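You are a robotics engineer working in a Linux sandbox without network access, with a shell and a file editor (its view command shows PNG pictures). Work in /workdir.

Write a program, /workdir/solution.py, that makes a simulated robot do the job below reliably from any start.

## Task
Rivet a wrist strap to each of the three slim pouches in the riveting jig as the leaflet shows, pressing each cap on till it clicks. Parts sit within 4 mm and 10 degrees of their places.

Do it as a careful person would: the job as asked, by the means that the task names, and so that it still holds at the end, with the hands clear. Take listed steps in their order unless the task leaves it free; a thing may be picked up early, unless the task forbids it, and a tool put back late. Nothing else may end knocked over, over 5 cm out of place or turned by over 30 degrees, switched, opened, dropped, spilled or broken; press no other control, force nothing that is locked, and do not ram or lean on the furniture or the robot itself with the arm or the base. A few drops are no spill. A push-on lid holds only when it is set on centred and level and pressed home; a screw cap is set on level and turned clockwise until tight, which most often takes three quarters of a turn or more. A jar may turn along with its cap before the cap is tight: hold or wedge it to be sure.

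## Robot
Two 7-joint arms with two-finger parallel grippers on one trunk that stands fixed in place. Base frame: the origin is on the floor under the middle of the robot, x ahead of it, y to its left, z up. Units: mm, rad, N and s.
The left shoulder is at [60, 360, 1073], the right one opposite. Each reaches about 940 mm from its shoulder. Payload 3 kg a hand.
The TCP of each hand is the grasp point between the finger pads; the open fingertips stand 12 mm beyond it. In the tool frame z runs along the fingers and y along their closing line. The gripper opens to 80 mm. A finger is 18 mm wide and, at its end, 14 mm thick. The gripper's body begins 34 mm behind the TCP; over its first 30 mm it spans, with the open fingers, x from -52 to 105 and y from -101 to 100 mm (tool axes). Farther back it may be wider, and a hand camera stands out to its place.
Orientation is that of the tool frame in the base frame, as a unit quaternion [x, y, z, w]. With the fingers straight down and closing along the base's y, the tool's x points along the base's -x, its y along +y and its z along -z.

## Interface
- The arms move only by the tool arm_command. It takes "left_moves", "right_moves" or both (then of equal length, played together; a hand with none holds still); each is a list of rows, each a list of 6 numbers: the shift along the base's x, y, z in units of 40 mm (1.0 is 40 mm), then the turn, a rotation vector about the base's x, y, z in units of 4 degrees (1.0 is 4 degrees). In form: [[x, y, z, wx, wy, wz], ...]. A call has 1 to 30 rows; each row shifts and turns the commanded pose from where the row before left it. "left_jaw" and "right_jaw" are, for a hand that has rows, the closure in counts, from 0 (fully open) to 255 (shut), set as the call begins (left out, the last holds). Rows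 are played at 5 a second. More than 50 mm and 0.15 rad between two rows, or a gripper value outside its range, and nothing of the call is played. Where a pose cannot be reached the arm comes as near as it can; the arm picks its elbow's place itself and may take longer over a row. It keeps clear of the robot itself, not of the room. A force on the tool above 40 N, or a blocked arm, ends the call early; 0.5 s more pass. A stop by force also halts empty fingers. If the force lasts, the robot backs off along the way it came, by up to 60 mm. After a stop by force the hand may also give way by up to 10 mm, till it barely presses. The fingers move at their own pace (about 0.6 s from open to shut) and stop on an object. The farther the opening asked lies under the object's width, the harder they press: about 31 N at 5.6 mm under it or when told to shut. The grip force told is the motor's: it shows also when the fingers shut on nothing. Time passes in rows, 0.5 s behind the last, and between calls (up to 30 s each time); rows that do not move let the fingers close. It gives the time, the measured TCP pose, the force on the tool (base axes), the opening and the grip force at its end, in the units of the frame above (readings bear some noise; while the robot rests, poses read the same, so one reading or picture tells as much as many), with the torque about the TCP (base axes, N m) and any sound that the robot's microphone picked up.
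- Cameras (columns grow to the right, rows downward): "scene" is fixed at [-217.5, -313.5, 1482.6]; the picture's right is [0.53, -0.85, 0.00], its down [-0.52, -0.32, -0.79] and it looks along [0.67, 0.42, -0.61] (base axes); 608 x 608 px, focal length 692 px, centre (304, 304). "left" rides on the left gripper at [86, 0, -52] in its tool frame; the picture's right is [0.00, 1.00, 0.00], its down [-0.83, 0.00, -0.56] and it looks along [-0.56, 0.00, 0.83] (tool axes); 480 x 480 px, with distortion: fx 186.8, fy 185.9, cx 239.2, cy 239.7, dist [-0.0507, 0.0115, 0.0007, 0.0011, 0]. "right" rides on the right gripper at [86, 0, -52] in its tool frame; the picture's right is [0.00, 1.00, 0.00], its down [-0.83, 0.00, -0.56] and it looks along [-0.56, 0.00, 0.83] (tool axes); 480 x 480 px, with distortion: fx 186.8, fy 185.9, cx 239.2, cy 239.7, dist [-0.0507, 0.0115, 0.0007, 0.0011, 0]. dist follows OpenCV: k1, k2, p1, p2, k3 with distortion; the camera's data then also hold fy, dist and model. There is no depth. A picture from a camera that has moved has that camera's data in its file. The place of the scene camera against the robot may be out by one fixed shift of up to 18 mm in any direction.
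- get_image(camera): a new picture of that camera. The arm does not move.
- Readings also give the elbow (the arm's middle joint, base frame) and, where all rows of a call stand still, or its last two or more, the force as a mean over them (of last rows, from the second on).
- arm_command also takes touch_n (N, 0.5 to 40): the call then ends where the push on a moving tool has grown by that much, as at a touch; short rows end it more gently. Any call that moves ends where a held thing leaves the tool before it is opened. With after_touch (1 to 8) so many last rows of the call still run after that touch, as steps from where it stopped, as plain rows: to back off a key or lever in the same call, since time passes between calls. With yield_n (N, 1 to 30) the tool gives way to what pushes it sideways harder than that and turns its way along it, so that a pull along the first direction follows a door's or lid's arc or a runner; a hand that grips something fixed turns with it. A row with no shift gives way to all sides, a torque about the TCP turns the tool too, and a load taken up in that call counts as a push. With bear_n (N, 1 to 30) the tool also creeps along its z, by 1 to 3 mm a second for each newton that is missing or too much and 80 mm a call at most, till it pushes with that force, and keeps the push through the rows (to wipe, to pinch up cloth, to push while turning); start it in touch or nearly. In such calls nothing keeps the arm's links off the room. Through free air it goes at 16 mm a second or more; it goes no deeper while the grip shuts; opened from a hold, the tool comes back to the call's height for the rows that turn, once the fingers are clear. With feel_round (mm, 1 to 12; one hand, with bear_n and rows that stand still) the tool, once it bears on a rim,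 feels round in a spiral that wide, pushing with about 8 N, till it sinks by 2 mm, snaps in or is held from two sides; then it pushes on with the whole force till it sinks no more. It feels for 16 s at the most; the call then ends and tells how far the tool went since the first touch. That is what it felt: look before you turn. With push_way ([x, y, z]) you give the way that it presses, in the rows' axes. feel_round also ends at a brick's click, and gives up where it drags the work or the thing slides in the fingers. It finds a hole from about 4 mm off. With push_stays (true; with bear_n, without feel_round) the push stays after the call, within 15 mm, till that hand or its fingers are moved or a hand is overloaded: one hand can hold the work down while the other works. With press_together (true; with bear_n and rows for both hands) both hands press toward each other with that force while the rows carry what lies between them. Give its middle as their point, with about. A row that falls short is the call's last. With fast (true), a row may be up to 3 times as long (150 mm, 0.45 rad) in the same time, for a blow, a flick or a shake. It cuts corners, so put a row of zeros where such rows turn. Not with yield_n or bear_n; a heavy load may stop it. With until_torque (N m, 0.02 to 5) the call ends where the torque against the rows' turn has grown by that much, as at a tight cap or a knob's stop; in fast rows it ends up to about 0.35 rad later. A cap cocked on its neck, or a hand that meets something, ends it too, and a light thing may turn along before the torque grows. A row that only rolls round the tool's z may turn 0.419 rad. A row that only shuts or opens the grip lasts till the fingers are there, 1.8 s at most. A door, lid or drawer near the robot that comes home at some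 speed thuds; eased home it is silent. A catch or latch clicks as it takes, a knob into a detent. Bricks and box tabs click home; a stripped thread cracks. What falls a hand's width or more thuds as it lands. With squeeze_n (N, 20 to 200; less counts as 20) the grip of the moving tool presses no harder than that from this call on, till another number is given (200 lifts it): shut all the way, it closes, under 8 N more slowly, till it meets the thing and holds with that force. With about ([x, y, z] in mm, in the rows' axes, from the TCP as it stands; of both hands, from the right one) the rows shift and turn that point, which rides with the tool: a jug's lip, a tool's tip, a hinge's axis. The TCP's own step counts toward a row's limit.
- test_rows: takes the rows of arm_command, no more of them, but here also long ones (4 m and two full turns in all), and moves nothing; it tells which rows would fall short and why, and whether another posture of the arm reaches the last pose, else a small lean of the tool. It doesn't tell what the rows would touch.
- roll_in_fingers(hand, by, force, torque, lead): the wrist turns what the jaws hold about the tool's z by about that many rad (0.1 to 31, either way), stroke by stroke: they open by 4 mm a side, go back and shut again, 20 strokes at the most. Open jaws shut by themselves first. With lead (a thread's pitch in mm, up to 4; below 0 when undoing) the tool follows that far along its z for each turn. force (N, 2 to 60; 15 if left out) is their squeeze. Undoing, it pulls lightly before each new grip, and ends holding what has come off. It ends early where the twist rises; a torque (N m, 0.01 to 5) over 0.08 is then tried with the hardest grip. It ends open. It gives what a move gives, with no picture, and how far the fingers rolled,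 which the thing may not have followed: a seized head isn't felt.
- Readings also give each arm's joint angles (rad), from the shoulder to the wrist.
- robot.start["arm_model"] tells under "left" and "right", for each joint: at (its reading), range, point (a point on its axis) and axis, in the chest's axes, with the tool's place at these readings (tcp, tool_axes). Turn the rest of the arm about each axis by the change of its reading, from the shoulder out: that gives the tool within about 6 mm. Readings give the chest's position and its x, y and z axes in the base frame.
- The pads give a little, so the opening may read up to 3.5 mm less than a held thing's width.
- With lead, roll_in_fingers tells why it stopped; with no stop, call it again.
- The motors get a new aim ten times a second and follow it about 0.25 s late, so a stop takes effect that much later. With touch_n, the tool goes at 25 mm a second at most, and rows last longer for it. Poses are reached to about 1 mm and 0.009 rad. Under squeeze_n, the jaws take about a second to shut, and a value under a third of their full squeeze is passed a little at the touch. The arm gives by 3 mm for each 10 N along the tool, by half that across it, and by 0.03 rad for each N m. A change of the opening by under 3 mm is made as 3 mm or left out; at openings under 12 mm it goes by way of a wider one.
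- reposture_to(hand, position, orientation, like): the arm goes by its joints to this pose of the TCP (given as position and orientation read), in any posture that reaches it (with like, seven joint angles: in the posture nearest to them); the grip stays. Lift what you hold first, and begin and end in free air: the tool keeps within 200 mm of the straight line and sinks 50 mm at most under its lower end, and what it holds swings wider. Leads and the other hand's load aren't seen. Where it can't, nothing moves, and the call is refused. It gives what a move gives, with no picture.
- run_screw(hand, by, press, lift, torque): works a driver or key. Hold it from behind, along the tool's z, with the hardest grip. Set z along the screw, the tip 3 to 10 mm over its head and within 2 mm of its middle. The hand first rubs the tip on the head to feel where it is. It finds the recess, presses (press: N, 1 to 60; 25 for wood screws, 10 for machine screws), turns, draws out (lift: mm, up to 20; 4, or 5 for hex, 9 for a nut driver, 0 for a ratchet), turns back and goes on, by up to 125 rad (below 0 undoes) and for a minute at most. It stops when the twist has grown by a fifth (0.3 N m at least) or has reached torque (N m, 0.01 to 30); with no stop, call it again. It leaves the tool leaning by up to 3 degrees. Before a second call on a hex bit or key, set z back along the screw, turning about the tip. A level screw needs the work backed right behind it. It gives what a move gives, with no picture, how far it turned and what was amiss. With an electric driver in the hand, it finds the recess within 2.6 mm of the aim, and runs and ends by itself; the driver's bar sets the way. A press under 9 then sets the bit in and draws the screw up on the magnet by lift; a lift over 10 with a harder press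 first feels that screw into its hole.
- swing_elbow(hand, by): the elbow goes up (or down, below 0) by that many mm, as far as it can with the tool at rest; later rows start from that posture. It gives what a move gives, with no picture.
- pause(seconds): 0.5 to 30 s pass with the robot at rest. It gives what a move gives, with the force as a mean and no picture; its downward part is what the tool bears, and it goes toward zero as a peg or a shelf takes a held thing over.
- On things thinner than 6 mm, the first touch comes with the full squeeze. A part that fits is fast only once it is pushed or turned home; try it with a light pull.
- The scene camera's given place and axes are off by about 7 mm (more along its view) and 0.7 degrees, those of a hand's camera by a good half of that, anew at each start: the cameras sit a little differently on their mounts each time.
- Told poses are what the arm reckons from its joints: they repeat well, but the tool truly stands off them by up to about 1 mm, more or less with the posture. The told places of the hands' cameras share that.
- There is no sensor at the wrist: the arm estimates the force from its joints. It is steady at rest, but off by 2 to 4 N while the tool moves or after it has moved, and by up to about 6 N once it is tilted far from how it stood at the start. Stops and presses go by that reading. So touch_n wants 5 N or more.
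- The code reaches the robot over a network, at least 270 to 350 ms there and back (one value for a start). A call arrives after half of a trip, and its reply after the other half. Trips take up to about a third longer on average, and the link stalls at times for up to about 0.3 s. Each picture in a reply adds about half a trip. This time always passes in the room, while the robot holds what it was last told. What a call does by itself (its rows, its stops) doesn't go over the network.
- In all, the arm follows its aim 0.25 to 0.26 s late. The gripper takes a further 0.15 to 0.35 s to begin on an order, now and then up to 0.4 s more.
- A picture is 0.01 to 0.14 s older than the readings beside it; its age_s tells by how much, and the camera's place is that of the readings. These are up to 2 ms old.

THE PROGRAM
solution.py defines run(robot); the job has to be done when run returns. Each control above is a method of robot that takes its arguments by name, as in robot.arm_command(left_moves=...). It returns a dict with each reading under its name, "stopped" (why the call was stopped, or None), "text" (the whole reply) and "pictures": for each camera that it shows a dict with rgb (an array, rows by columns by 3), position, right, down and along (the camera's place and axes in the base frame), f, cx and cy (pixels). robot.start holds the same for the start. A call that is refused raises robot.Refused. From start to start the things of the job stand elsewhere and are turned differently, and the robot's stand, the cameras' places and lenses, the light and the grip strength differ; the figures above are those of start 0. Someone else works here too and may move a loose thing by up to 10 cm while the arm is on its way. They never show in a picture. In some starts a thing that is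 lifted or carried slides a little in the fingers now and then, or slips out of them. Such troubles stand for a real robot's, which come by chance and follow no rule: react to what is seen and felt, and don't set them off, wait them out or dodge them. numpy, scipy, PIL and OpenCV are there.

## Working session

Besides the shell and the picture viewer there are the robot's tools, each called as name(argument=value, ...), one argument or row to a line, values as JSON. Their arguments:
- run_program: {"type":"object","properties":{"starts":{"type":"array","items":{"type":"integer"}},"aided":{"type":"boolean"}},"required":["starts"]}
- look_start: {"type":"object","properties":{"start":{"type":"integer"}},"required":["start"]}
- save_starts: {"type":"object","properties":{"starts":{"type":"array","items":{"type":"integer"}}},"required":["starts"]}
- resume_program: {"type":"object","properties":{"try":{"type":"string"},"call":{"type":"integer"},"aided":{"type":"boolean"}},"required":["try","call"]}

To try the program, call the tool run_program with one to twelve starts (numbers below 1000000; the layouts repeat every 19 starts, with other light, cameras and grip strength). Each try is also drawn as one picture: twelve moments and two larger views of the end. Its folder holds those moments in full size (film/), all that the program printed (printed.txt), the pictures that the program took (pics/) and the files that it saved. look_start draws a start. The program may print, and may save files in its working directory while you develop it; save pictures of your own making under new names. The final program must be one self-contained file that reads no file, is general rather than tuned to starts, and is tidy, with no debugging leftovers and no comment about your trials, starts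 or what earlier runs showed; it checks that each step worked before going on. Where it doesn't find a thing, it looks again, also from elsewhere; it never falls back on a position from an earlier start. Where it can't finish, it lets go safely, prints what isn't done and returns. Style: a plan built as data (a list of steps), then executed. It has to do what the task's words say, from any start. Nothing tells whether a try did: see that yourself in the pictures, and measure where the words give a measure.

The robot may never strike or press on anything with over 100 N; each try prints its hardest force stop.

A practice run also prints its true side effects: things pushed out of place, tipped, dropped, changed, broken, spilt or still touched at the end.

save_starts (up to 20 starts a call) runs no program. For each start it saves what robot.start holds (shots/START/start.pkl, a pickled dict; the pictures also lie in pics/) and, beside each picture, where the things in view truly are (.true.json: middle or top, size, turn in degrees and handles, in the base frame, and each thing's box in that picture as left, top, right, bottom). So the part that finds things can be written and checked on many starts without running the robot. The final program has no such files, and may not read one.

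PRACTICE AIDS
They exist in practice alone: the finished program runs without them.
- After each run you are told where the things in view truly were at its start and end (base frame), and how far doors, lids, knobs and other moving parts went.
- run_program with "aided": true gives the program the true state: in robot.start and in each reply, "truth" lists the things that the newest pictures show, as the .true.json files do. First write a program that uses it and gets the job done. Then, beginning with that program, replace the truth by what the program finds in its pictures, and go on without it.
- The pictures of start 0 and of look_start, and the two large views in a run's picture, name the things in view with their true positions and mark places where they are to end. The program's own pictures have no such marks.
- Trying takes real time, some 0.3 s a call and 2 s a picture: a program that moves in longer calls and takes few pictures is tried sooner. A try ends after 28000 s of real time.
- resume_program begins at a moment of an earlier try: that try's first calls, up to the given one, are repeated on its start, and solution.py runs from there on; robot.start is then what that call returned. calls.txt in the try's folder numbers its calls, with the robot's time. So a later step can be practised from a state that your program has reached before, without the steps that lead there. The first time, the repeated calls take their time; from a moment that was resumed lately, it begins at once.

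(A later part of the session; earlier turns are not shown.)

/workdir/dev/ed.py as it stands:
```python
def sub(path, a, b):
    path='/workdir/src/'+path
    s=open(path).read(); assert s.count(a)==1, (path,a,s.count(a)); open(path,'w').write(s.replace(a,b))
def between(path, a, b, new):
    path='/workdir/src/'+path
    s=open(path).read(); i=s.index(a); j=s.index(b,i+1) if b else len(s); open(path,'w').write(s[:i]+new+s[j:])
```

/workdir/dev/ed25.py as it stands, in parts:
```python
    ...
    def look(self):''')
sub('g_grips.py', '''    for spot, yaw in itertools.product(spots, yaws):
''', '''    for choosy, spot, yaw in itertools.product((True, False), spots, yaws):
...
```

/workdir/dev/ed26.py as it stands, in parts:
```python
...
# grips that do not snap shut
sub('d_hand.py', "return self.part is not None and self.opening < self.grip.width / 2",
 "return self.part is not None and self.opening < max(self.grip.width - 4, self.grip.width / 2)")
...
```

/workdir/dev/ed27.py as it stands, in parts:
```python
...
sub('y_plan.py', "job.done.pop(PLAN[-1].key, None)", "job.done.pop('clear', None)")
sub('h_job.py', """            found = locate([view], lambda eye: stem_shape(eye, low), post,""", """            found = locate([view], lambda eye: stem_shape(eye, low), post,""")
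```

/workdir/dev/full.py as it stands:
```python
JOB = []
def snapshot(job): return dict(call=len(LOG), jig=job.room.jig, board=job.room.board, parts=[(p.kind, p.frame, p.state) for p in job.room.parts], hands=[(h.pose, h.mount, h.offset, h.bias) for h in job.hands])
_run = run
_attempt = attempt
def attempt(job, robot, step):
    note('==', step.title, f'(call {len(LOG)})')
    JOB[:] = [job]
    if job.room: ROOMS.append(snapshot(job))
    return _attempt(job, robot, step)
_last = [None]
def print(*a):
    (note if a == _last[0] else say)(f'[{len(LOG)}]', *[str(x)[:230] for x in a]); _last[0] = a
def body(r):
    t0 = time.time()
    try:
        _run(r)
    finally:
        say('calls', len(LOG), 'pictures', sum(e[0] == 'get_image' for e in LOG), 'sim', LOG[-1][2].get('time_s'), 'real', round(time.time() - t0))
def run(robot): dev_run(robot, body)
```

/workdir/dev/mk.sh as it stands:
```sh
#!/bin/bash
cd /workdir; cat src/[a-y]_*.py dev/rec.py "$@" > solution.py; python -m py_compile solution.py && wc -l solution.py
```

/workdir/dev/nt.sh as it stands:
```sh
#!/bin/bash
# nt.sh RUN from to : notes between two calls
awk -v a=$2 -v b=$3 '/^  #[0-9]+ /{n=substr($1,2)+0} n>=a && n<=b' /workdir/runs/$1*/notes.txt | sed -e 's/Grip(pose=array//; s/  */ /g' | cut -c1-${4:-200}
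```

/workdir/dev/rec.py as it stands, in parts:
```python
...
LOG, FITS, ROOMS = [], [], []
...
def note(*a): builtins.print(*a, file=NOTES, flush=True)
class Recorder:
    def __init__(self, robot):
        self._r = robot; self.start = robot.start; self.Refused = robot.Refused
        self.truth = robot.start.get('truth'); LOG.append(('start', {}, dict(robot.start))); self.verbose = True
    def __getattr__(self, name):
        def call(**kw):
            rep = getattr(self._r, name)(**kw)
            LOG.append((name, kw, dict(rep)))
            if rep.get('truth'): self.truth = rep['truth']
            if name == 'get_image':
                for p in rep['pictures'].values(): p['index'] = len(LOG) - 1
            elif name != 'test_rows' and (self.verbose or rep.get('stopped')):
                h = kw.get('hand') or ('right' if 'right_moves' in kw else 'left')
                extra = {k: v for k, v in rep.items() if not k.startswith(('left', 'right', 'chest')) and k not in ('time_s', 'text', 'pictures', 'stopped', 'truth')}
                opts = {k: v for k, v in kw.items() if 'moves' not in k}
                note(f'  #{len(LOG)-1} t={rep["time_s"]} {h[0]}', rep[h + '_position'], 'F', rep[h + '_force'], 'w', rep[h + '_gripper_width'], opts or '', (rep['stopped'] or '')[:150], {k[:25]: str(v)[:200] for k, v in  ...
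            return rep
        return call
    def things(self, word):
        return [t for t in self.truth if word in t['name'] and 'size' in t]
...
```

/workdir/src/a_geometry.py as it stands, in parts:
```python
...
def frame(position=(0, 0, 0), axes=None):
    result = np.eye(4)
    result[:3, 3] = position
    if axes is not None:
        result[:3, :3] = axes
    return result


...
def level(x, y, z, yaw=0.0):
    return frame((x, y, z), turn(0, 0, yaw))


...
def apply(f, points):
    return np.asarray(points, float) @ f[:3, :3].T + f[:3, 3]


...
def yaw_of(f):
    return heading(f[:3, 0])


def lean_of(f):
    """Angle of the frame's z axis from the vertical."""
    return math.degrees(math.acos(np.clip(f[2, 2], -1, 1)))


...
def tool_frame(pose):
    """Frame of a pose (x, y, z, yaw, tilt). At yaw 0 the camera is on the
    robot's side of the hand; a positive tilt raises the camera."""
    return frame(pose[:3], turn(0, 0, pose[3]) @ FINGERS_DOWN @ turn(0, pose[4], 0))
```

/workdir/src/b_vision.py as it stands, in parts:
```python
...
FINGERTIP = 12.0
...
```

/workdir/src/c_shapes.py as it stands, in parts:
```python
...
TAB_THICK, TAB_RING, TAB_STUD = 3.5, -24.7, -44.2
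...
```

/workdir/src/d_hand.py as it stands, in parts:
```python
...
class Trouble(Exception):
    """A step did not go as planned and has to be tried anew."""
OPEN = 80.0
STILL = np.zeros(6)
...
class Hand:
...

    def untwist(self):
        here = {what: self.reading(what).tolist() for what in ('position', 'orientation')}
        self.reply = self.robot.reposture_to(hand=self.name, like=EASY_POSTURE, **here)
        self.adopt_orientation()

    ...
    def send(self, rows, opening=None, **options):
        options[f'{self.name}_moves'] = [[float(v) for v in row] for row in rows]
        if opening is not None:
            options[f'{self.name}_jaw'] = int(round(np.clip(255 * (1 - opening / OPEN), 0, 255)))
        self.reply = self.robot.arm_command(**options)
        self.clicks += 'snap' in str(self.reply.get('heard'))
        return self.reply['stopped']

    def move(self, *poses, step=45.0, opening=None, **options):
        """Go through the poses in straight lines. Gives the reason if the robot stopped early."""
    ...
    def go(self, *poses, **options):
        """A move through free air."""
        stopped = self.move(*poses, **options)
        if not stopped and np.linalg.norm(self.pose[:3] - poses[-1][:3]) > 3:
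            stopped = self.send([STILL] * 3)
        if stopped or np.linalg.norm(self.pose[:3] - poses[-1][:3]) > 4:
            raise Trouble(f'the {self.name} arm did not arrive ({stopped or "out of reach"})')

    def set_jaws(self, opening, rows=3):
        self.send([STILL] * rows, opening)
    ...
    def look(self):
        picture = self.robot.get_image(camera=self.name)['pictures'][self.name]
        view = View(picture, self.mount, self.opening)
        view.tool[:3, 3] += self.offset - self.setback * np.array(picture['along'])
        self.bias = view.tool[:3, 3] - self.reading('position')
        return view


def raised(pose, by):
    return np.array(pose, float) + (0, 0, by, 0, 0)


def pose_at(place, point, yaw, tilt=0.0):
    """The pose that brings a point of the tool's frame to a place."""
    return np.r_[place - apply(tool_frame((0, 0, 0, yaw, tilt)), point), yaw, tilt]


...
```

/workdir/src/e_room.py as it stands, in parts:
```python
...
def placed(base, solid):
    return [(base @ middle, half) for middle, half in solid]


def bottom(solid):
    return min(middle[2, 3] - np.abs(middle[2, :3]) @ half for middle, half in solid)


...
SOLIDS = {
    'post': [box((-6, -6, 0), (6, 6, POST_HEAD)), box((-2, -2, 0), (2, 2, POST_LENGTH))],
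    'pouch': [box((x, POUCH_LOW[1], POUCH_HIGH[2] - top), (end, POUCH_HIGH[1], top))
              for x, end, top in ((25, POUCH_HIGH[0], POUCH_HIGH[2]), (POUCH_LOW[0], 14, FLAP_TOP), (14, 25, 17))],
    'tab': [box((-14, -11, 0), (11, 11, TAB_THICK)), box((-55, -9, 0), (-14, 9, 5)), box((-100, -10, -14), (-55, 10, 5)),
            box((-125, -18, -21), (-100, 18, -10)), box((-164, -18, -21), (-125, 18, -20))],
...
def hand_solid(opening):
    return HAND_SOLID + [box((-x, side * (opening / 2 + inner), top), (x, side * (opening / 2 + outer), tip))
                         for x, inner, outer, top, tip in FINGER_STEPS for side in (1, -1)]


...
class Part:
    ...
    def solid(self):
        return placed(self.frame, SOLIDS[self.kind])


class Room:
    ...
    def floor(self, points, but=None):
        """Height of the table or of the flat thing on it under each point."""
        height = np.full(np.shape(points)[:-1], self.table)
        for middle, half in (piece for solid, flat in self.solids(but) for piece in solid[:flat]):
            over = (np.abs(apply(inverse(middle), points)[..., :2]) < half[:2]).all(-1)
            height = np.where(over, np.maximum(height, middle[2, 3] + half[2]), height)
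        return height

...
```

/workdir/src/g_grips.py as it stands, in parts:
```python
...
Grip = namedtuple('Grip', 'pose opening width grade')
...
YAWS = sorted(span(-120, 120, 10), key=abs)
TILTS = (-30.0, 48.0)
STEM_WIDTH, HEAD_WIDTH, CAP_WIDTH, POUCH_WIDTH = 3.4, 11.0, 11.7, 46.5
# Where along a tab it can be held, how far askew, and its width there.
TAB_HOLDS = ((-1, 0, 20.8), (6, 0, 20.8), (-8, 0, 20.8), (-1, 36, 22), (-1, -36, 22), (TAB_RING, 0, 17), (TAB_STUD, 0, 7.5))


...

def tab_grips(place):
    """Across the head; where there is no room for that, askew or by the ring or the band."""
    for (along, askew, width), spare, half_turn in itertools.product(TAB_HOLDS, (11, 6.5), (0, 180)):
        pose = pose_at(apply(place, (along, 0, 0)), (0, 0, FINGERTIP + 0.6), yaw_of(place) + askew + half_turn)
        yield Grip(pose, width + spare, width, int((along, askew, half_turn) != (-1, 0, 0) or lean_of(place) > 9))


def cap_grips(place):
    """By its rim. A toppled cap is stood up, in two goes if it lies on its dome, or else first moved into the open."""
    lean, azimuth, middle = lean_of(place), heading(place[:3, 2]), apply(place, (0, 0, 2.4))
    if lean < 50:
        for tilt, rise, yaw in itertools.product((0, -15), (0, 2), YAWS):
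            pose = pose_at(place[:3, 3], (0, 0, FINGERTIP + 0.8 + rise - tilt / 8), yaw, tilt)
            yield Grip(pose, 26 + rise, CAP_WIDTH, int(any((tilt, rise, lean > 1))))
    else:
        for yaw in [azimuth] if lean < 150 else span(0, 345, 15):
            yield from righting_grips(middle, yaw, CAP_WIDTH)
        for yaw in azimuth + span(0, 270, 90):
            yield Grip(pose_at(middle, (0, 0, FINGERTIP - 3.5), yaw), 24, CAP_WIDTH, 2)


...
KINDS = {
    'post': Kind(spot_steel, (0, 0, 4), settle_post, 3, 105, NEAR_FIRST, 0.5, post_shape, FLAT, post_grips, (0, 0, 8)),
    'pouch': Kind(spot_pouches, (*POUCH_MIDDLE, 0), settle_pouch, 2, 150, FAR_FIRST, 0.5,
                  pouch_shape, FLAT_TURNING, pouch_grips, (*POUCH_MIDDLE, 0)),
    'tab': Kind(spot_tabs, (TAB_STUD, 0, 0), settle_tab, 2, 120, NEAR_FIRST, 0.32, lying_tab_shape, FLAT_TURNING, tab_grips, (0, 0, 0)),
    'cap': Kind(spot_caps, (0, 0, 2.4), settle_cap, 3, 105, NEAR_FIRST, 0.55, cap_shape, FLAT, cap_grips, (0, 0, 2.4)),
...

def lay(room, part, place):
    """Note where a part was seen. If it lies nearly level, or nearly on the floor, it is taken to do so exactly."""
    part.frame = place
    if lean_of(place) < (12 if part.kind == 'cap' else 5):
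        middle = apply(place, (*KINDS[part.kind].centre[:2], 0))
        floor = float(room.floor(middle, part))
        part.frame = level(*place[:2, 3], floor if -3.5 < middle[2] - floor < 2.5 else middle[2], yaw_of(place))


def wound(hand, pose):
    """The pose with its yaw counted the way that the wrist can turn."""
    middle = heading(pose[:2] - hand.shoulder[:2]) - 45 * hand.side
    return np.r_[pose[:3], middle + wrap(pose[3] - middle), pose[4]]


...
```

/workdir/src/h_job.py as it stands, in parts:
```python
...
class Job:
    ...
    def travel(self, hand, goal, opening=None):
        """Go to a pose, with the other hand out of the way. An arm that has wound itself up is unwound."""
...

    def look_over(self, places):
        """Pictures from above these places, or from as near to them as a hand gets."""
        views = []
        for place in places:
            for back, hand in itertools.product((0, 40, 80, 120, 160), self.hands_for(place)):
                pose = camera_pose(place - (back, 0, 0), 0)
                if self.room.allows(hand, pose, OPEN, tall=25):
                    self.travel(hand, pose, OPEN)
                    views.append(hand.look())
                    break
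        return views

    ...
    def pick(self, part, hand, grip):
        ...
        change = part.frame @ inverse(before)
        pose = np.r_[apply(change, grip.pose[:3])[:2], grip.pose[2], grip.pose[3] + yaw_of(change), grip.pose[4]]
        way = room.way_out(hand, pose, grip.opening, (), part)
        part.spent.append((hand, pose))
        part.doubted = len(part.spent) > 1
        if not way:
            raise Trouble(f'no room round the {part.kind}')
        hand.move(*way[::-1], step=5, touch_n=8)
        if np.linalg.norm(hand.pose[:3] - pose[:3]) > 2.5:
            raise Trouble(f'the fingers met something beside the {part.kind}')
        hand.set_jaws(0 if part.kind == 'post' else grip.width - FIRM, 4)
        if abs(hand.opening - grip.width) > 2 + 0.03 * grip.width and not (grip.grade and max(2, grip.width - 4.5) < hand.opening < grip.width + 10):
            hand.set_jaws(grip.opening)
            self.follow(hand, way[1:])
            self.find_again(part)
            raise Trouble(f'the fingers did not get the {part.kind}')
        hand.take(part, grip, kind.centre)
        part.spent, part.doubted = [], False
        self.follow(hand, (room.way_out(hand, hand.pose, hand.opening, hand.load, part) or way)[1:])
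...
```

```bash
cd /workdir/dev && cat > e40.py <<'EOF'
from ed import *
sub('d_hand.py', '''        stopped = self.move(*poses, **options)
        if not stopped and np.linalg.norm(self.pose[:3] - poses[-1][:3]) > 3:
            stopped = self.send([STILL] * 3)
        if stopped or np.linalg.norm(self.pose[:3] - poses[-1][:3]) > 4:
''', '''        stopped = self.move(*poses, **options)
        if not stopped and self.short_of(poses[-1]) > 3:
            stopped = self.send([STILL] * 3)
        if not stopped and 3 < self.short_of(poses[-1]) < 15:
            stopped = self.move(poses[-1], **options)
        if stopped or self.short_of(poses[-1]) > 4:
''')
sub('d_hand.py', '''    def untwist(self):''', '''    def short_of(self, pose):
        return np.linalg.norm(self.pose[:3] - pose[:3])

    def untwist(self):''')
sub('g_grips.py', '''# Where along a tab it can be held, how far askew, and its width there.
TAB_HOLDS = ((-1, 0, 20.8), (6, 0, 20.8), (-8, 0, 20.8), (-1, 36, 22), (-1, -36, 22), (TAB_RING, 0, 17), (TAB_STUD, 0, 7.5))
''', '''# Where along a tab it can be held, and its width there.
TAB_HOLDS = ((-1, 20.8), (6, 20.8), (-8, 20.8), (TAB_RING, 17), (TAB_STUD, 7.5))
''')
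between('g_grips.py', 'def tab_grips', 'def cap_grips', '''def tab_grips(place):
    """Across the head; where there is no room for that, by the ring or the band."""
    lowest = bottom(placed(place, SOLIDS['tab'][:1]))
    for (along, width), spare, half_turn in itertools.product(TAB_HOLDS, (11, 6.5), (0, 180)):
        x, y, z = apply(place, (along, 0, 0))
        pose = pose_at((x, y, max(lowest, z - 2.5)), (0, 0, FINGERTIP + 0.6), yaw_of(place) + half_turn)
        yield Grip(pose, width + spare, width, int((along, half_turn) != (-1, 0) or lean_of(place) > 9))


''')
between('g_grips.py', 'def lay(', 'def wound', '''def lay(room, part, place):
    """Note where a part was seen. If it lies nearly level, or nearly on the floor, it is taken to do so exactly."""
    middle = apply(place, (*KINDS[part.kind].centre[:2], 0))
    part.frame = level(*place[:2, 3], middle[2], yaw_of(place)) if lean_of(place) < LEVEL[part.kind] else place
    gap = bottom(part.solid[:1]) - room.floor(middle, part)
    if lean_of(part.frame) < 10 and -3.5 < gap < 2.5:
        part.frame = frame((0, 0, -gap)) @ part.frame


''')
sub('g_grips.py', "TILTS = (-30.0, 48.0)\n", "TILTS = (-30.0, 48.0)\nLEVEL = {'post': 5, 'pouch': 5, 'tab': 3.5, 'cap': 12}\n")
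sub('h_job.py', '''        if np.linalg.norm(hand.pose[:3] - pose[:3]) > 2.5:
            raise Trouble(f'the fingers met something beside the {part.kind}')
''', '''        if hand.short_of(pose) > 2.5:
            raise Trouble(f'the fingers met something beside the {part.kind}')
        if bottom(placed(tool_frame(pose), hand_solid(grip.opening))) < room.floor(pose[:3], part) + 1.5:
            hand.move(raised(pose, -3), step=1, touch_n=5)
''')
sub('h_job.py', '''    def look_over(self, places):''', '''    def glance(self, hand, pose, opening):
        """A list with the picture from a pose; it is empty if the hand does not get there."""
        try:
            self.travel(hand, pose, opening)
        except Trouble as trouble:
            note('glance', trouble)
            return []
        return [hand.look()]

    def look_over(self, places):''')
sub('h_job.py', '''                    self.travel(hand, pose, OPEN)
                    views.append(hand.look())
                    break
''', '''                    views += self.glance(hand, pose, OPEN)
                    break
''')
sub('h_job.py', '''        views = []
        for pose in poses:
            self.travel(hand, pose, 30)
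            views.append(hand.look())
        return views
''', '''        return [view for pose in poses for view in self.glance(hand, pose, 30)]
''')
EOF
python e40.py && python - <<'EOF'
s=open('/workdir/dev/rec.py').read()
if 'Abort' not in s:
    s=s.replace("class Recorder:","class Abort(Exception): pass\nLIMIT = 950\nclass Recorder:").replace("            rep = getattr(self._r, name)(**kw)\n","            if len(LOG) > LIMIT: raise Abort('too many calls')\n            rep = getattr(self._r, name)(**kw)\n")
    open('/workdir/dev/rec.py','w').write(s)
EOF
grep -h "^calls" ../runs/025*/notes.txt; ./mk.sh dev/full.py
```

```text
calls 392 pictures 74 sim 722.6 real 631
calls 336 pictures 68 sim 600.3 real 532
calls 378 pictures 89 sim 701.4 real 588
calls 500 pictures 74 sim 918.9 real 882
calls 675 pictures 220 sim 1146.0 real 895
calls 333 pictures 67 sim 605.4 real 559
calls 279 pictures 60 sim 483.6 real 457
calls 410 pictures 71 sim 718.9 real 641
1950 solution.py
```

```bash
cd /workdir/dev && python - <<'EOF'
from ed import *
sub('h_job.py', "        if bottom(placed(tool_frame(pose), hand_solid(grip.opening))) < room.floor(pose[:3], part) + 1.5:\n", "        if not pose[4] and pose[2] - FINGERTIP < room.floor(pose[:3], part) + 1.5:\n")
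EOF
./mk.sh dev/full.py
```

```text
1950 solution.py
```

run_program(
  starts=[100,101,102,103,104,105,106,107,108,109,110,111],
)

```text
start 100: the program ran to its end; ended at 676 s after 378 calls; force stops 0; side effects: none; picture: runs/029_start100/film.png
truly, at the start (base frame, mm): rivet post middle [565.0, -326.0, 747.0], turned -68.0 degrees; slim pouch middle [482.0, 323.0, 751.0], turned 180.0 degrees; short strap tab middle [415.0, -150.0, 763.0], turned 177.0 degrees; rivet post middle [519.0, -103.0, 744.0], turned -49.0 degrees; slim pouch middle [593.0, 452.0, 751.0], turned -174.0 degrees; short strap tab middle [413.0, -200.0, 763.0], turned 177.0 degrees; rivet post middle [306.0, -24.0, 747.0], turned -64.0 degrees; slim pouch middle [559.0, 586.0, 751.0], turned -74.0 degrees; short strap tab middle [410.0, -250.0, 763.0], turned 177.0 degrees; rivet cap middle [533.0, -156.0, 763.0], turned -93.0 degrees; rivet cap middle [531.0, -206.0, 763.0], turned -93.0 degrees; rivet cap middle [529.0, -256.0, 763.0], turned -93.0 degrees; strap leaflet middle [635.0, 115.0, 888.0], turned -90.0 degrees; rivet board middle [469.0, -203.0, 751.0], turned -93.0 degrees; riveting jig middle [465.0, 115.0, 754.0], turned -90.0 degrees; short wrist strap middle [321.0, -246.0, 751.0]
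truly, at the end (base frame, mm): rivet post middle [420.0, 115.0, 764.0], turned -69.0 degrees; slim pouch middle [483.0, 220.0, 761.0], turned 179.0 degrees; short strap tab middle [398.0, 210.0, 765.0], turned 180.0 degrees; rivet post middle [420.0, 20.0, 764.0], turned -43.0 degrees; slim pouch middle [483.0, 125.0, 761.0], turned 179.0 degrees; short strap tab middle [398.0, 115.0, 765.0], turned -180.0 degrees; slim pouch middle [483.0, 30.0, 761.0], turned 179.0 degrees; short strap tab middle [398.0, 20.0, 765.0], turned -179.0 degrees; rivet cap middle [420.0, 210.0, 770.0], turned -93.0 degrees; rivet cap middle [420.0, 115.0, 770.0], turned -93.0 degrees; rivet cap middle [420.0, 20.0, 770.0], turned -93.0 degrees; short wrist strap middle [309.0, 210.0, 752.0]
[215] lay a pouch over the middle post: the pouch does not go into its place
[379] All three straps are riveted.
calls 379 pictures 78 sim 675.5 real 925

start 101: the program ran to its end; ended at 771 s after 436 calls; force stops 0; side effects: none; picture: runs/029_start101/film.png
truly, at the start (base frame, mm): rivet post middle [709.0, -77.0, 747.0], turned 76.0 degrees; slim pouch middle [453.0, 379.0, 751.0], turned -167.0 degrees; short strap tab middle [484.0, -90.0, 763.0], turned -180.0 degrees; rivet post middle [506.0, -267.0, 747.0], turned 166.0 degrees; slim pouch middle [447.0, 494.0, 751.0], turned -170.0 degrees; short strap tab middle [484.0, -140.0, 763.0], turned -180.0 degrees; rivet post middle [550.0, -261.0, 747.0], turned 176.0 degrees; slim pouch middle [435.0, 617.0, 751.0], turned -27.0 degrees; short strap tab middle [484.0, -190.0, 763.0], turned -180.0 degrees; rivet cap middle [602.0, -90.0, 763.0], turned -90.0 degrees; rivet cap middle [602.0, -140.0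, 763.0], turned -90.0 degrees; rivet cap middle [602.0, -190.0, 763.0], turned -90.0 degrees; strap leaflet middle [684.0, 165.0, 888.0], turned -90.0 degrees; riveting jig middle [515.0, 165.0, 754.0], turned -90.0 degrees; short wrist strap middle [394.0, -190.0, 751.0]; rivet board middle [540.0, -140.0, 751.0], turned -90.0 degrees
truly, at the end (base frame, mm): slim pouch middle [533.0, 270.0, 761.0], turned 180.0 degrees; short strap tab middle [447.0, 260.0, 765.0], turned 180.0 degrees; rivet post middle [470.0, 165.0, 764.0], turned 166.0 degrees; slim pouch middle [533.0, 175.0, 761.0], turned 180.0 degrees; short strap tab middle [448.0, 165.0, 765.0], turned -180.0 degrees; slim pouch middle [435.0, 617.0, 751.0], turned -27.0 degrees; short strap tab middle [484.0, -189.0, 763.0], turned -180.0 degrees; rivet cap middle [470.0, 260.0, 770.0], turned -90.0 degrees; rivet cap middle [470.0, 165.0, 770.0], turned -90.0 degrees; rivet cap middle [602.0, -189.0, 763.0], turned -89.0 degrees; short wrist strap middle [358.0, 260.0, 752.0]
[182] set a post into the right anvil: no post can be got at
[437] Not done: set a post into the right anvil; lay a pouch over the right post; lay a strap tab over the right post; set a cap on the right post; press the right cap till it clicks
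calls 437 pictures 156 sim 770.5 real 899

start 102: the program ran to its end; ended at 477 s after 276 calls; force stops 0; side effects: none; picture: runs/029_start102/film.png
truly, at the start (base frame, mm): rivet post middle [592.0, -141.0, 747.0], turned 173.0 degrees; slim pouch middle [504.0, 277.0, 751.0], turned -175.0 degrees; short strap tab middle [491.0, -219.0, 763.0], turned 178.0 degrees; rivet post middle [533.0, -121.0, 747.0], turned 120.0 degrees; slim pouch middle [427.0, 499.0, 751.0], turned 111.0 degrees; short strap tab middle [489.0, -269.0, 763.0], turned 178.0 degrees; rivet post middle [572.0, -245.0, 756.0], turned -145.0 degrees; slim pouch middle [640.0, 518.0, 751.0], turned 151.0 degrees; short strap tab middle [487.0, -319.0, 763.0], turned 178.0 degrees; rivet cap middle [609.0, -223.0, 763.0], turned -92.0 degrees; rivet cap middle [607.0, -273.0, 763.0], turned -92.0 degrees; rivet cap middle [606.0, -323.0, 763.0], turned -92.0 degrees; strap leaflet middle [685.0, 65.0, 888.0], turned -90.0 degrees; rivet board middle [545.0, -271.0, 751.0], turned -92.0 degrees; riveting jig middle [515.0, 65.0, 754.0], turned -90.0 degrees; short wrist strap middle [398.0, -316.0, 751.0]
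truly, at the end (base frame, mm): rivet post middle [470.0, -30.0, 764.0], turned 122.0 degrees; slim pouch middle [533.0, 170.0, 761.0], turned 179.0 degrees; short strap tab middle [448.0, 160.0, 765.0], turned -179.0 degrees; slim pouch middle [533.0, -20.0, 761.0], turned 179.0 degrees; short strap tab middle [448.0, 65.0, 765.0], turned -178.0 degrees; rivet post middle [470.0, 66.0, 764.0], turned -135.0 degrees; slim pouch middle [533.0, 76.0, 761.0], turned 179.0 degrees; short strap tab middle [448.0, -30.0, 765.0], turned -179.0 degrees; rivet cap middle [470.0, 161.0, 770.0], turned -92.0 degrees; rivet cap middle [470.0, 66.0, 770.0], turned -92.0 degrees; rivet cap middle [470.0, -30.0, 770.0], turned -91.0 degrees; rivet board middle [545.0, -269.0, 751.0], turned -91.0 degrees
[277] All three straps are riveted.
calls 277 pictures 60 sim 476.9 real 729

start 103: the program ran to its end; ended at 493 s after 263 calls; force stops 0; side effects: none; picture: runs/029_start103/film.png
truly, at the start (base frame, mm): rivet post middle [442.0, -13.0, 747.0], turned 3.0 degrees; slim pouch middle [484.0, 379.0, 751.0], turned -180.0 degrees; short strap tab middle [398.0, -93.0, 763.0], turned -177.0 degrees; rivet post middle [474.0, -282.0, 747.0], turned 48.0 degrees; slim pouch middle [497.0, 509.0, 751.0], turned 33.0 degrees; short strap tab middle [401.0, -143.0, 763.0], turned -177.0 degrees; rivet post middle [584.0, -129.0, 747.0], turned -141.0 degrees; slim pouch middle [476.0, 663.0, 751.0], turned -161.0 degrees; short strap tab middle [403.0, -193.0, 763.0], turned -177.0 degrees; rivet cap middle [517.0, -88.0, 763.0], turned -87.0 degrees; rivet cap middle [519.0, -138.0, 763.0], turned -87.0 degrees; rivet cap middle [521.0,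 -188.0, 763.0], turned -87.0 degrees; strap leaflet middle [634.0, 165.0, 888.0], turned -90.0 degrees; riveting jig middle [465.0, 165.0, 754.0], turned -90.0 degrees; short wrist strap middle [314.0, -197.0, 751.0]; rivet board middle [457.0, -140.0, 751.0], turned -87.0 degrees
truly, at the end (base frame, mm): slim pouch middle [482.0, 270.0, 761.0], turned 179.0 degrees; short strap tab middle [397.0, 260.0, 765.0], turned 179.0 degrees; slim pouch middle [483.0, 175.0, 761.0], turned 179.0 degrees; short strap tab middle [398.0, 165.0, 765.0], turned -179.0 degrees; rivet post middle [420.0, 165.0, 764.0], turned -165.0 degrees; slim pouch middle [483.0, 80.0, 761.0], turned 179.0 degrees; short strap tab middle [398.0, 70.0, 765.0], turned -179.0 degrees; rivet cap middle [420.0, 260.0, 770.0], turned -87.0 degrees; rivet cap middle [420.0, 71.0, 770.0], turned -67.0 degrees; short wrist strap middle [308.0, 261.0, 752.0]
[264] All three straps are riveted.
calls 264 pictures 59 sim 492.5 real 717

start 104: the program ran to its end; ended at 79 s after 45 calls; force stops 0; side effects: none; picture: runs/029_start104/film.png
truly, at the start (base frame, mm): rivet post middle [446.0, 125.0, 747.0], turned 178.0 degrees; slim pouch middle [623.0, 353.0, 751.0], turned -169.0 degrees; short strap tab middle [507.0, -112.0, 763.0], turned 174.0 degrees; rivet post middle [693.0, -265.0, 747.0], turned 60.0 degrees; slim pouch middle [717.0, 494.0, 751.0], turned 102.0 degrees; short strap tab middle [502.0, -161.0, 763.0], turned 174.0 degrees; slim pouch middle [528.0, 519.0, 751.0], turned -109.0 degrees; short strap tab middle [497.0, -211.0, 763.0], turned 174.0 degrees; rivet cap middle [625.0, -123.0, 763.0], turned -96.0 degrees; rivet cap middle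 [620.0, -173.0, 763.0], turned -96.0 degrees; rivet cap middle [615.0, -223.0, 763.0], turned -96.0 degrees; rivet board middle [558.0, -167.0, 751.0], turned -96.0 degrees; short wrist strap middle [408.0, -202.0, 749.0]; short wrist strap middle [413.0, -153.0, 750.0]; strap leaflet middle [784.0, 115.0, 888.0], turned -90.0 degrees; riveting jig middle [615.0, 115.0, 754.0], turned -90.0 degrees
truly, at the end (base frame, mm): rivet post middle [446.0, 125.0, 747.0], turned 178.0 degrees; slim pouch middle [623.0, 353.0, 751.0], turned -169.0 degrees; short strap tab middle [507.0, -112.0, 763.0], turned 174.0 degrees; slim pouch middle [717.0, 494.0, 751.0], turned 102.0 degrees; short strap tab middle [502.0, -161.0, 763.0], turned 174.0 degrees; slim pouch middle [528.0, 519.0, 751.0], turned -109.0 degrees; short strap tab middle [497.0, -211.0, 763.0], turned 174.0 degrees; rivet cap middle [625.0, -123.0, 763.0], turned -96.0 degrees; rivet cap middle [620.0, -173.0, 763.0], turned -96.0 degrees; rivet cap middle [615.0, -223.0, 763.0], turned -96.0 degrees; short wrist strap middle [408.0, -202.0, 749.0]
[11] calibrate the left camera: the left camera does not make out the jig
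[46] Not done: calibrate the left camera; find the pouches; calibrate the right camera; find the posts, tabs and caps; set a post into the left anvil; set a post into the middle anvil; set a post into the right anvil; lay a pouch over 
calls 46 pictures 19 sim 79.1 real 85

start 105: the program ran to its end; ended at 672 s after 357 calls; force stops 0; side effects: none; picture: runs/029_start105/film.png
truly, at the start (base frame, mm): rivet post middle [417.0, -228.0, 747.0], turned 27.0 degrees; slim pouch middle [489.0, 389.0, 751.0], turned -4.0 degrees; short strap tab middle [571.0, -119.0, 763.0], turned 168.0 degrees; rivet post middle [550.0, -16.0, 747.0], turned 148.0 degrees; slim pouch middle [477.0, 511.0, 751.0], turned -167.0 degrees; short strap tab middle [560.0, -168.0, 763.0], turned 168.0 degrees; rivet post middle [712.0, -163.0, 756.0], turned -92.0 degrees; slim pouch middle [679.0, 549.0, 751.0], turned 69.0 degrees; short strap tab middle [549.0, -217.0, 763.0], turned 168.0 degrees; rivet cap middle [686.0, -144.0, 763.0], turned -102.0 degrees; rivet cap middle [676.0, -193.0, 763.0], turned -102.0 degrees; rivet cap middle [665.0, -242.0, 763.0], turned -102.0 degrees; strap leaflet middle [734.0, 165.0, 888.0], turned -90.0 degrees; riveting jig middle [565.0, 165.0, 754.0], turned -90.0 degrees; short wrist strap middle [462.0, -198.0, 751.0]; short wrist strap middle [473.0, -149.0, 751.0]
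truly, at the end (base frame, mm): rivet post middle [520.0, 166.0, 764.0], turned 15.0 degrees; slim pouch middle [583.0, 271.0, 761.0], turned 180.0 degrees; short strap tab middle [498.0, 260.0, 765.0], turned 180.0 degrees; slim pouch middle [583.0, 176.0, 761.0], turned 179.0 degrees; short strap tab middle [498.0, 165.0, 765.0], turned -180.0 degrees; slim pouch middle [583.0, 80.0, 761.0], turned 179.0 degrees; short strap tab middle [498.0, 70.0, 765.0], turned -179.0 degrees; rivet cap middle [520.0, 260.0, 770.0], turned -109.0 degrees; rivet cap middle [520.0, 166.0, 770.0], turned -115.0 degrees; rivet cap middle [520.0, 70.0, 770.0], turned -110.0 degrees; short wrist strap middle [409.0, 260.0, 752.0]
[358] All three straps are riveted.
calls 358 pictures 86 sim 672.1 real 901

start 106: the program ran to its end; ended at 601 s after 329 calls; force stops 0; side effects: none; picture: runs/029_start106/film.png
truly, at the start (base frame, mm): rivet post middle [453.0, -121.0, 756.0], turned 152.0 degrees; slim pouch middle [481.0, 342.0, 751.0], turned -167.0 degrees; short strap tab middle [362.0, -158.0, 763.0], turned -174.0 degrees; rivet post middle [530.0, -150.0, 744.0], turned 115.0 degrees; slim pouch middle [641.0, 444.0, 751.0], turned -174.0 degrees; short strap tab middle [367.0, -208.0, 763.0], turned -174.0 degrees; rivet post middle [582.0, -78.0, 747.0], turned -61.0 degrees; slim pouch middle [577.0, 576.0, 751.0], turned 52.0 degrees; short strap tab middle [372.0, -257.0, 763.0], turned -174.0 degrees; rivet cap middle [480.0, -146.0, 763.0], turned -84.0 degrees; rivet cap middle [485.0, -196.0, 763.0], turned -84.0 degrees; rivet cap middle [490.0, -246.0, 763.0], turned -84.0 degrees; strap leaflet middle [684.0, 115.0, 888.0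], turned -90.0 degrees; riveting jig middle [515.0, 115.0, 754.0], turned -90.0 degrees; rivet board middle [423.0, -202.0, 751.0], turned -84.0 degrees; short wrist strap middle [285.0, -266.0, 744.0]
truly, at the end (base frame, mm): slim pouch middle [533.0, 221.0, 761.0], turned 179.0 degrees; short strap tab middle [448.0, 210.0, 765.0], turned -180.0 degrees; rivet post middle [470.0, 20.0, 764.0], turned 151.0 degrees; slim pouch middle [533.0, 30.0, 761.0], turned 179.0 degrees; short strap tab middle [448.0, 115.0, 765.0], turned -180.0 degrees; slim pouch middle [533.0, 125.0, 761.0], turned 180.0 degrees; short strap tab middle [448.0, 20.0, 765.0], turned -179.0 degrees; rivet cap middle [470.0, 211.0, 770.0], turned -84.0 degrees; rivet cap middle [470.0, 115.0, 770.0], turned -69.0 degrees; rivet cap middle [470.0, 20.0, 770.0], turned -84.0 degrees; short wrist strap middle [359.0, 210.0, 752.0]; rivet board middle [423.0, -201.0, 751.0], turned -84.0 degrees
[204] lay a strap tab over the middle post: the tab slipped out of the fingers
[330] All three straps are riveted.
calls 330 pictures 74 sim 600.4 real 830

start 107: the program ran to its end; ended at 469 s after 261 calls; force stops 0; side effects: none; picture: runs/029_start107/film.png
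truly, at the start (base frame, mm): rivet post middle [557.0, -193.0, 747.0], turned 4.0 degrees; slim pouch middle [528.0, 446.0, 751.0], turned -176.0 degrees; short strap tab middle [404.0, -29.0, 763.0], turned -163.0 degrees; rivet post middle [410.0, -229.0, 747.0], turned 139.0 degrees; slim pouch middle [533.0, 549.0, 751.0], turned -164.0 degrees; short strap tab middle [419.0, -76.0, 763.0], turned -163.0 degrees; rivet post middle [460.0, 6.0, 756.0], turned 159.0 degrees; slim pouch middle [593.0, 692.0, 751.0], turned -139.0 degrees; short strap tab middle [434.0, -124.0, 763.0], turned -163.0 degrees; rivet cap middle [518.0, 6.0, 763.0], turned -73.0 degrees; rivet cap middle [532.0, -42.0, 763.0], turned -73.0 degrees; rivet cap middle [547.0, -89.0, 763.0], turned -73.0 degrees; strap leaflet middle [684.0, 215.0, 888.0], turned -90.0 degrees; riveting jig middle [515.0, 215.0, 754.0], turned -90.0 degrees; short wrist strap middle [348.0, -150.0, 751.0]; rivet board middle [473.0, -60.0, 751.0], turned -73.0 degrees
truly, at the end (base frame, mm): slim pouch middle [533.0, 320.0, 761.0], turned 180.0 degrees; short strap tab middle [448.0, 310.0, 765.0], turned 179.0 degrees; slim pouch middle [533.0, 225.0, 761.0], turned 179.0 degrees; short strap tab middle [448.0, 215.0, 765.0], turned 179.0 degrees; slim pouch middle [533.0, 131.0, 761.0], turned 180.0 degrees; short strap tab middle [448.0, 120.0, 765.0], turned -179.0 degrees; rivet cap middle [470.0, 310.0, 770.0], turned -72.0 degrees; rivet cap middle [470.0, 215.0, 770.0], turned -73.0 degrees; rivet cap middle [470.0, 121.0, 770.0], turned -72.0 degrees; short wrist strap middle [359.0, 311.0, 752.0]; short wrist strap middle [359.0, 216.0, 752.0]
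[262] All three straps are riveted.
calls 262 pictures 59 sim 468.6 real 693

start 108: the program ran to its end; ended at 1127 s after 660 calls; force stops 0; side effects: none; picture: runs/029_start108/film.png
truly, at the start (base frame, mm): rivet post middle [387.0, -340.0, 747.0], turned -50.0 degrees; slim pouch middle [481.0, 300.0, 751.0], turned -170.0 degrees; short strap tab middle [484.0, -190.0, 763.0], turned -180.0 degrees; rivet post middle [622.0, -383.0, 747.0], turned 11.0 degrees; slim pouch middle [496.0, 404.0, 751.0], turned 171.0 degrees; short strap tab middle [484.0, -240.0, 763.0], turned -180.0 degrees; rivet post middle [346.0, 45.0, 747.0], turned 59.0 degrees; slim pouch middle [628.0, 534.0, 751.0], turned -10.0 degrees; short strap tab middle [484.0, -290.0, 763.0], turned -180.0 degrees; rivet cap middle [602.0, -190.0, 763.0], turned -90.0 degrees; rivet cap middle [602.0, -240.0, 763.0], turned -90.0 degrees; rivet cap middle [602.0, -290.0, 763.0], turned -90.0 degrees; strap leaflet middle [685.0, 65.0, 888.0], turned -90.0 degrees; short wrist strap middle [394.0, -290.0, 751.0]; short wrist strap middle [394.0, -240.0, 751.0]; short wrist strap middle [394.0, -190.0, 751.0]
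truly, at the end (base frame, mm): rivet post middle [470.0, 65.0, 764.0], turned -36.0 degrees; slim pouch middle [533.0, 170.0, 761.0], turned 180.0 degrees; short strap tab middle [447.0, 160.0, 765.0], turned -180.0 degrees; rivet post middle [470.0, -29.0, 764.0], turned 15.0 degrees; slim pouch middle [532.0, 75.0, 761.0], turned 179.0 degrees; short strap tab middle [447.0, -30.0, 765.0], turned -179.0 degrees; rivet post middle [470.0, 160.0, 764.0], turned 46.0 degrees; slim pouch middle [533.0, -18.0, 761.0], turned 179.0 degrees; short strap tab middle [447.0, 65.0, 765.0], turned -178.0 degrees; rivet cap middle [650.0, -188.0, 763.0], turned -93.0 degrees; rivet cap middle [647.0, -238.0, 763.0], turned -94.0 degrees; rivet cap middle [644.0, -287.0, 763.0], turned -94.0 degrees
[66] set a post into the left anvil: the post slipped out of the fingers
[195] lay a strap tab over the middle post: the tab slipped out of the fingers
[266] set a cap on the left post: a cap was no longer where it had been
[325] set a cap on the middle post: the fingers met something beside the cap
[423] set a cap on the middle post: the fingers did not get the cap
[492] set a cap on the right post: the fingers met something beside the cap
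[591] set a cap on the right post: the fingers did not get the cap
[660] set a cap on the left post: no cap can be got at
[661] set a cap on the middle post: no cap can be got at
[661] set a cap on the right post: no cap can be got at
[661] Not done: set a cap on the left post; press the left cap till it clicks; set a cap on the middle post; press the middle cap till it clicks; set a cap on the right post; press the right cap till it clicks
calls 661 pictures 244 sim 1126.6 real 1222

start 109: the program ran to its end; ended at 553 s after 295 calls; force stops 1, the hardest at 40 N; side effects: none; picture: runs/029_start109/film.png
truly, at the start (base frame, mm): rivet post middle [646.0, -184.0, 747.0], turned -153.0 degrees; slim pouch middle [410.0, 338.0, 751.0], turned -170.0 degrees; short strap tab middle [389.0, -173.0, 763.0], turned 180.0 degrees; rivet post middle [478.0, -254.0, 756.0], turned 6.0 degrees; slim pouch middle [563.0, 436.0, 751.0], turned -4.0 degrees; short strap tab middle [389.0, -223.0, 763.0], turned 180.0 degrees; rivet post middle [611.0, -226.0, 747.0], turned 158.0 degrees; slim pouch middle [385.0, 611.0, 751.0], turned 18.0 degrees; short strap tab middle [389.0, -273.0, 763.0], turned 180.0 degrees; rivet cap middle [508.0, -174.0, 763.0], turned -90.0 degrees; rivet cap middle [507.0, -224.0, 763.0], turned -90.0 degrees; rivet cap middle [507.0, -274.0, 763.0], turned -90.0 degrees; strap leaflet middle [634.0, 115.0, 888.0], turned -90.0 degrees; riveting jig middle [465.0, 115.0, 754.0], turned -90.0 degrees; rivet board middle [445.0, -224.0, 751.0], turned -90.0 degrees; short wrist strap middle [299.0, -273.0, 751.0]
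truly, at the end (base frame, mm): rivet post middle [420.0, 20.0, 764.0], turned -130.0 degrees; slim pouch middle [483.0, 220.0, 761.0], turned 179.0 degrees; slim pouch middle [483.0, 126.0, 761.0], turned 180.0 degrees; rivet post middle [420.0, 115.0, 764.0], turned 162.0 degrees; slim pouch middle [483.0, 30.0, 761.0], turned 179.0 degrees; short wrist strap middle [308.0, 211.0, 752.0]; rivet board middle [445.0, -224.0, 751.0], turned -90.0 degrees
[296] All three straps are riveted.
calls 296 pictures 66 sim 552.5 real 776

start 110: the program ran to its end; ended at 631 s after 337 calls; force stops 0; side effects: none; picture: runs/029_start110/film.png
truly, at the start (base frame, mm): rivet post middle [415.0, -9.0, 749.0], turned 69.0 degrees; slim pouch middle [352.0, 403.0, 751.0], turned 10.0 degrees; short strap tab middle [370.0, -44.0, 763.0], turned 168.0 degrees; rivet post middle [556.0, -151.0, 747.0], turned -87.0 degrees; slim pouch middle [571.0, 466.0, 751.0], turned -10.0 degrees; short strap tab middle [359.0, -93.0, 763.0], turned 168.0 degrees; rivet post middle [605.0, -122.0, 747.0], turned -2.0 degrees; slim pouch middle [537.0, 564.0, 751.0], turned -177.0 degrees; short strap tab middle [348.0, -142.0, 763.0], turned 168.0 degrees; rivet cap middle [485.0, -69.0, 763.0], turned -102.0 degrees; rivet cap middle [475.0, -118.0, 763.0], turned -102.0 degrees; rivet cap middle [464.0, -167.0, 763.0], turned -102.0 degrees; strap leaflet middle [634.0, 165.0, 888.0], turned -90.0 degrees; riveting jig middle [465.0, 165.0, 754.0], turned -90.0 degrees; rivet board middle [414.0, -105.0, 751.0], turned -102.0 degrees
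truly, at the end (base frame, mm): slim pouch middle [483.0, 270.0, 761.0], turned 180.0 degrees; short strap tab middle [397.0, 260.0, 765.0], turned 179.0 degrees; rivet post middle [420.0, 165.0, 764.0], turned -158.0 degrees; slim pouch middle [483.0, 80.0, 761.0], turned 179.0 degrees; short strap tab middle [398.0, 165.0, 765.0], turned -180.0 degrees; slim pouch middle [483.0, 175.0, 761.0], turned 179.0 degrees; short strap tab middle [398.0, 70.0, 765.0], turned -179.0 degrees; rivet cap middle [420.0, 260.0, 770.0], turned -103.0 degrees; rivet cap middle [420.0, 165.0, 770.0], turned -104.0 degrees; rivet cap middle [420.0, 71.0, 770.0], turned -103.0 degrees; short wrist strap middle [308.0, 261.0, 752.0]
[107] set a post into the middle anvil: a post was no longer where it had been
[338] All three straps are riveted.
calls 338 pictures 82 sim 630.8 real 838

start 111: the program ran to its end; ended at 531 s after 289 calls; force stops 0; side effects: none; picture: runs/029_start111/film.png
truly, at the start (base frame, mm): rivet post middle [554.0, -28.0, 747.0], turned 43.0 degrees; slim pouch middle [402.0, 446.0, 751.0], turned -180.0 degrees; short strap tab middle [345.0, -10.0, 763.0], turned -173.0 degrees; rivet post middle [626.0, -166.0, 747.0], turned 106.0 degrees; slim pouch middle [490.0, 532.0, 751.0], turned 168.0 degrees; short strap tab middle [351.0, -60.0, 763.0], turned -173.0 degrees; rivet post middle [555.0, -169.0, 747.0], turned 74.0 degrees; slim pouch middle [531.0, 678.0, 751.0], turned 19.0 degrees; short strap tab middle [358.0, -109.0, 763.0], turned -173.0 degrees; rivet cap middle [463.0, 4.0, 763.0], turned -83.0 degrees; rivet cap middle [469.0, -45.0, 763.0], turned -83.0 degrees; rivet cap middle [475.0, -95.0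, 763.0], turned -83.0 degrees; strap leaflet middle [634.0, 215.0, 888.0], turned -90.0 degrees; rivet board middle [407.0, -53.0, 751.0], turned -83.0 degrees; riveting jig middle [465.0, 215.0, 754.0], turned -90.0 degrees; short wrist strap middle [269.0, -120.0, 750.0]
truly, at the end (base frame, mm): slim pouch middle [483.0, 320.0, 761.0], turned 180.0 degrees; short strap tab middle [398.0, 310.0, 765.0], turned -180.0 degrees; rivet post middle [420.0, 120.0, 764.0], turned 111.0 degrees; slim pouch middle [483.0, 226.0, 761.0], turned -180.0 degrees; short strap tab middle [398.0, 214.0, 765.0], turned -180.0 degrees; slim pouch middle [483.0, 130.0, 761.0], turned 179.0 degrees; short strap tab middle [398.0, 120.0, 765.0], turned -180.0 degrees; rivet cap middle [420.0, 310.0, 770.0], turned -83.0 degrees; rivet cap middle [420.0, 215.0, 770.0], turned -75.0 degrees; rivet cap middle [420.0, 120.0, 770.0], turned -83.0 degrees; short wrist strap middle [309.0, 310.0, 752.0]; short wrist strap middle [309.0, 214.0, 752.0]; riveting jig middle [465.0, 215.0, 754.0], turned -90.0 degrees
[290] All three straps are riveted.
calls 290 pictures 63 sim 530.4 real 740
```

```bash
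cd /workdir/dev && ./nt.sh 029_start104 0 14 200; grep -E "calibrated" ../runs/029*/notes.txt | sed 's/.*start//' | cut -c1-100
```

```text
== find the jig (call 1)
 #1 t=3.1 l [330.2, 559.1, 999.1] F [0.6, -0.8, -1.2] w 80.0 
 #2 t=6.2 r [329.8, -560.3, 999.6] F [0.8, -0.9, -1.4] w 80.0 
 #3 t=8.8 l [379.3, 165.9, 1000.3] F [0.4, 0.3, 0.0] w 80.0 
== calibrate the left camera (call 5)
 #5 t=11.8 l [611.1, 113.0, 887.2] F [-0.1, -0.5, -0.9] w 80.0 {'left_jaw': 0} 
 #7 t=14.1 l [609.7, 109.1, 787.3] F [0.5, -1.5, 0.8] w 80.0 {'left_jaw': 0} 
 #9 t=17.1 l [573.9, 126.4, 798.7] F [1.4, -1.9, 0.2] w 80.0 {'left_jaw': 0} 
calibrated left [608.65 113.7 739.89] 0.19954577042023497
[11] calibrate the left camera: the left camera does not make out the jig
== calibrate the left camera (call 11)
 #11 t=19.7 l [610.2, 113.7, 888.1] F [0.2, -0.3, -1.0] w 80.0 {'left_jaw': 0} 
 #13 t=21.9 l [609.3, 108.7, 786.7] F [0.7, -1.3, -0.3] w 80.0 {'left_jaw': 0} 
100/notes.txt:calibrated left [465.92 115.49 740.16] 0.7211597925427112
100/notes.txt:calibrated right [465.95 113.71 739.29] 0.6970717530358368
101/notes.txt:calibrated left [514.15 165.06 739.72] 0.6573510257818659
101/notes.txt:calibrated right [515.81 165.96 739.26] 0.8330354277421126
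102/notes.txt:calibrated left [516.28  65.4  740.27] 0.7364167590483397
102/notes.txt:calibrated right [514.49  65.36 739.26] 0.7688977020865093
103/notes.txt:calibrated left [465.73 164.78 740.25] 0.72567314323117
103/notes.txt:calibrated right [465.8  163.81 739.5 ] 0.7411096007618285
104/notes.txt:calibrated left [608.65 113.7  739.89] 0.19954577042023497
104/notes.txt:calibrated left [609.17 114.16 740.09] 0.19761864393326917
104/notes.txt:calibrated left [608.76 113.57 739.82] 0.21141750913393725
104/notes.txt:calibrated left [608.92 114.39 739.98] 0.21988015431926067
104/notes.txt:calibrated left [609.02 113.54 739.66] 0.215806670605209
104/notes.txt:calibrated left [608.89 114.11 739.91] 0.22347561905915075
105/notes.txt:calibrated left [565.12 164.55 740.45] 0.7181947289246956
105/notes.txt:calibrated right [563.62 166.58 739.8 ] 0.6753119310342119
106/notes.txt:calibrated left [515.12 115.59 739.64] 0.7594924444290099
106/notes.txt:calibrated right [514.76 116.07 738.71] 0.743351129884151
107/notes.txt:calibrated left [515.25 215.45 740.47] 0.6985565937491287
107/notes.txt:calibrated right [517.09 215.27 739.14] 0.7178154137420327
108/notes.txt:calibrated left [515.34  65.73 740.03] 0.7838041207285695
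108/notes.txt:calibrated right [516.58  64.7  739.59] 0.7590099801321404
109/notes.txt:calibrated left [465.34 115.49 739.69] 0.5969818657160095
109/notes.txt:calibrated right [464.57 114.77 739.01] 0.7359197651024103
110/notes.txt:calibrated left [465.28 164.99 740.3 ] 0.7132965944724865
110/notes.txt:calibrated right [465.   165.6  739.15] 0.800012303961321
111/notes.txt:calibrated left [465.04 215.16 740.34] 0.7065921660656516
111/notes.txt:calibrated right [467.25 215.5  740.51] 0.6236882052678393
```

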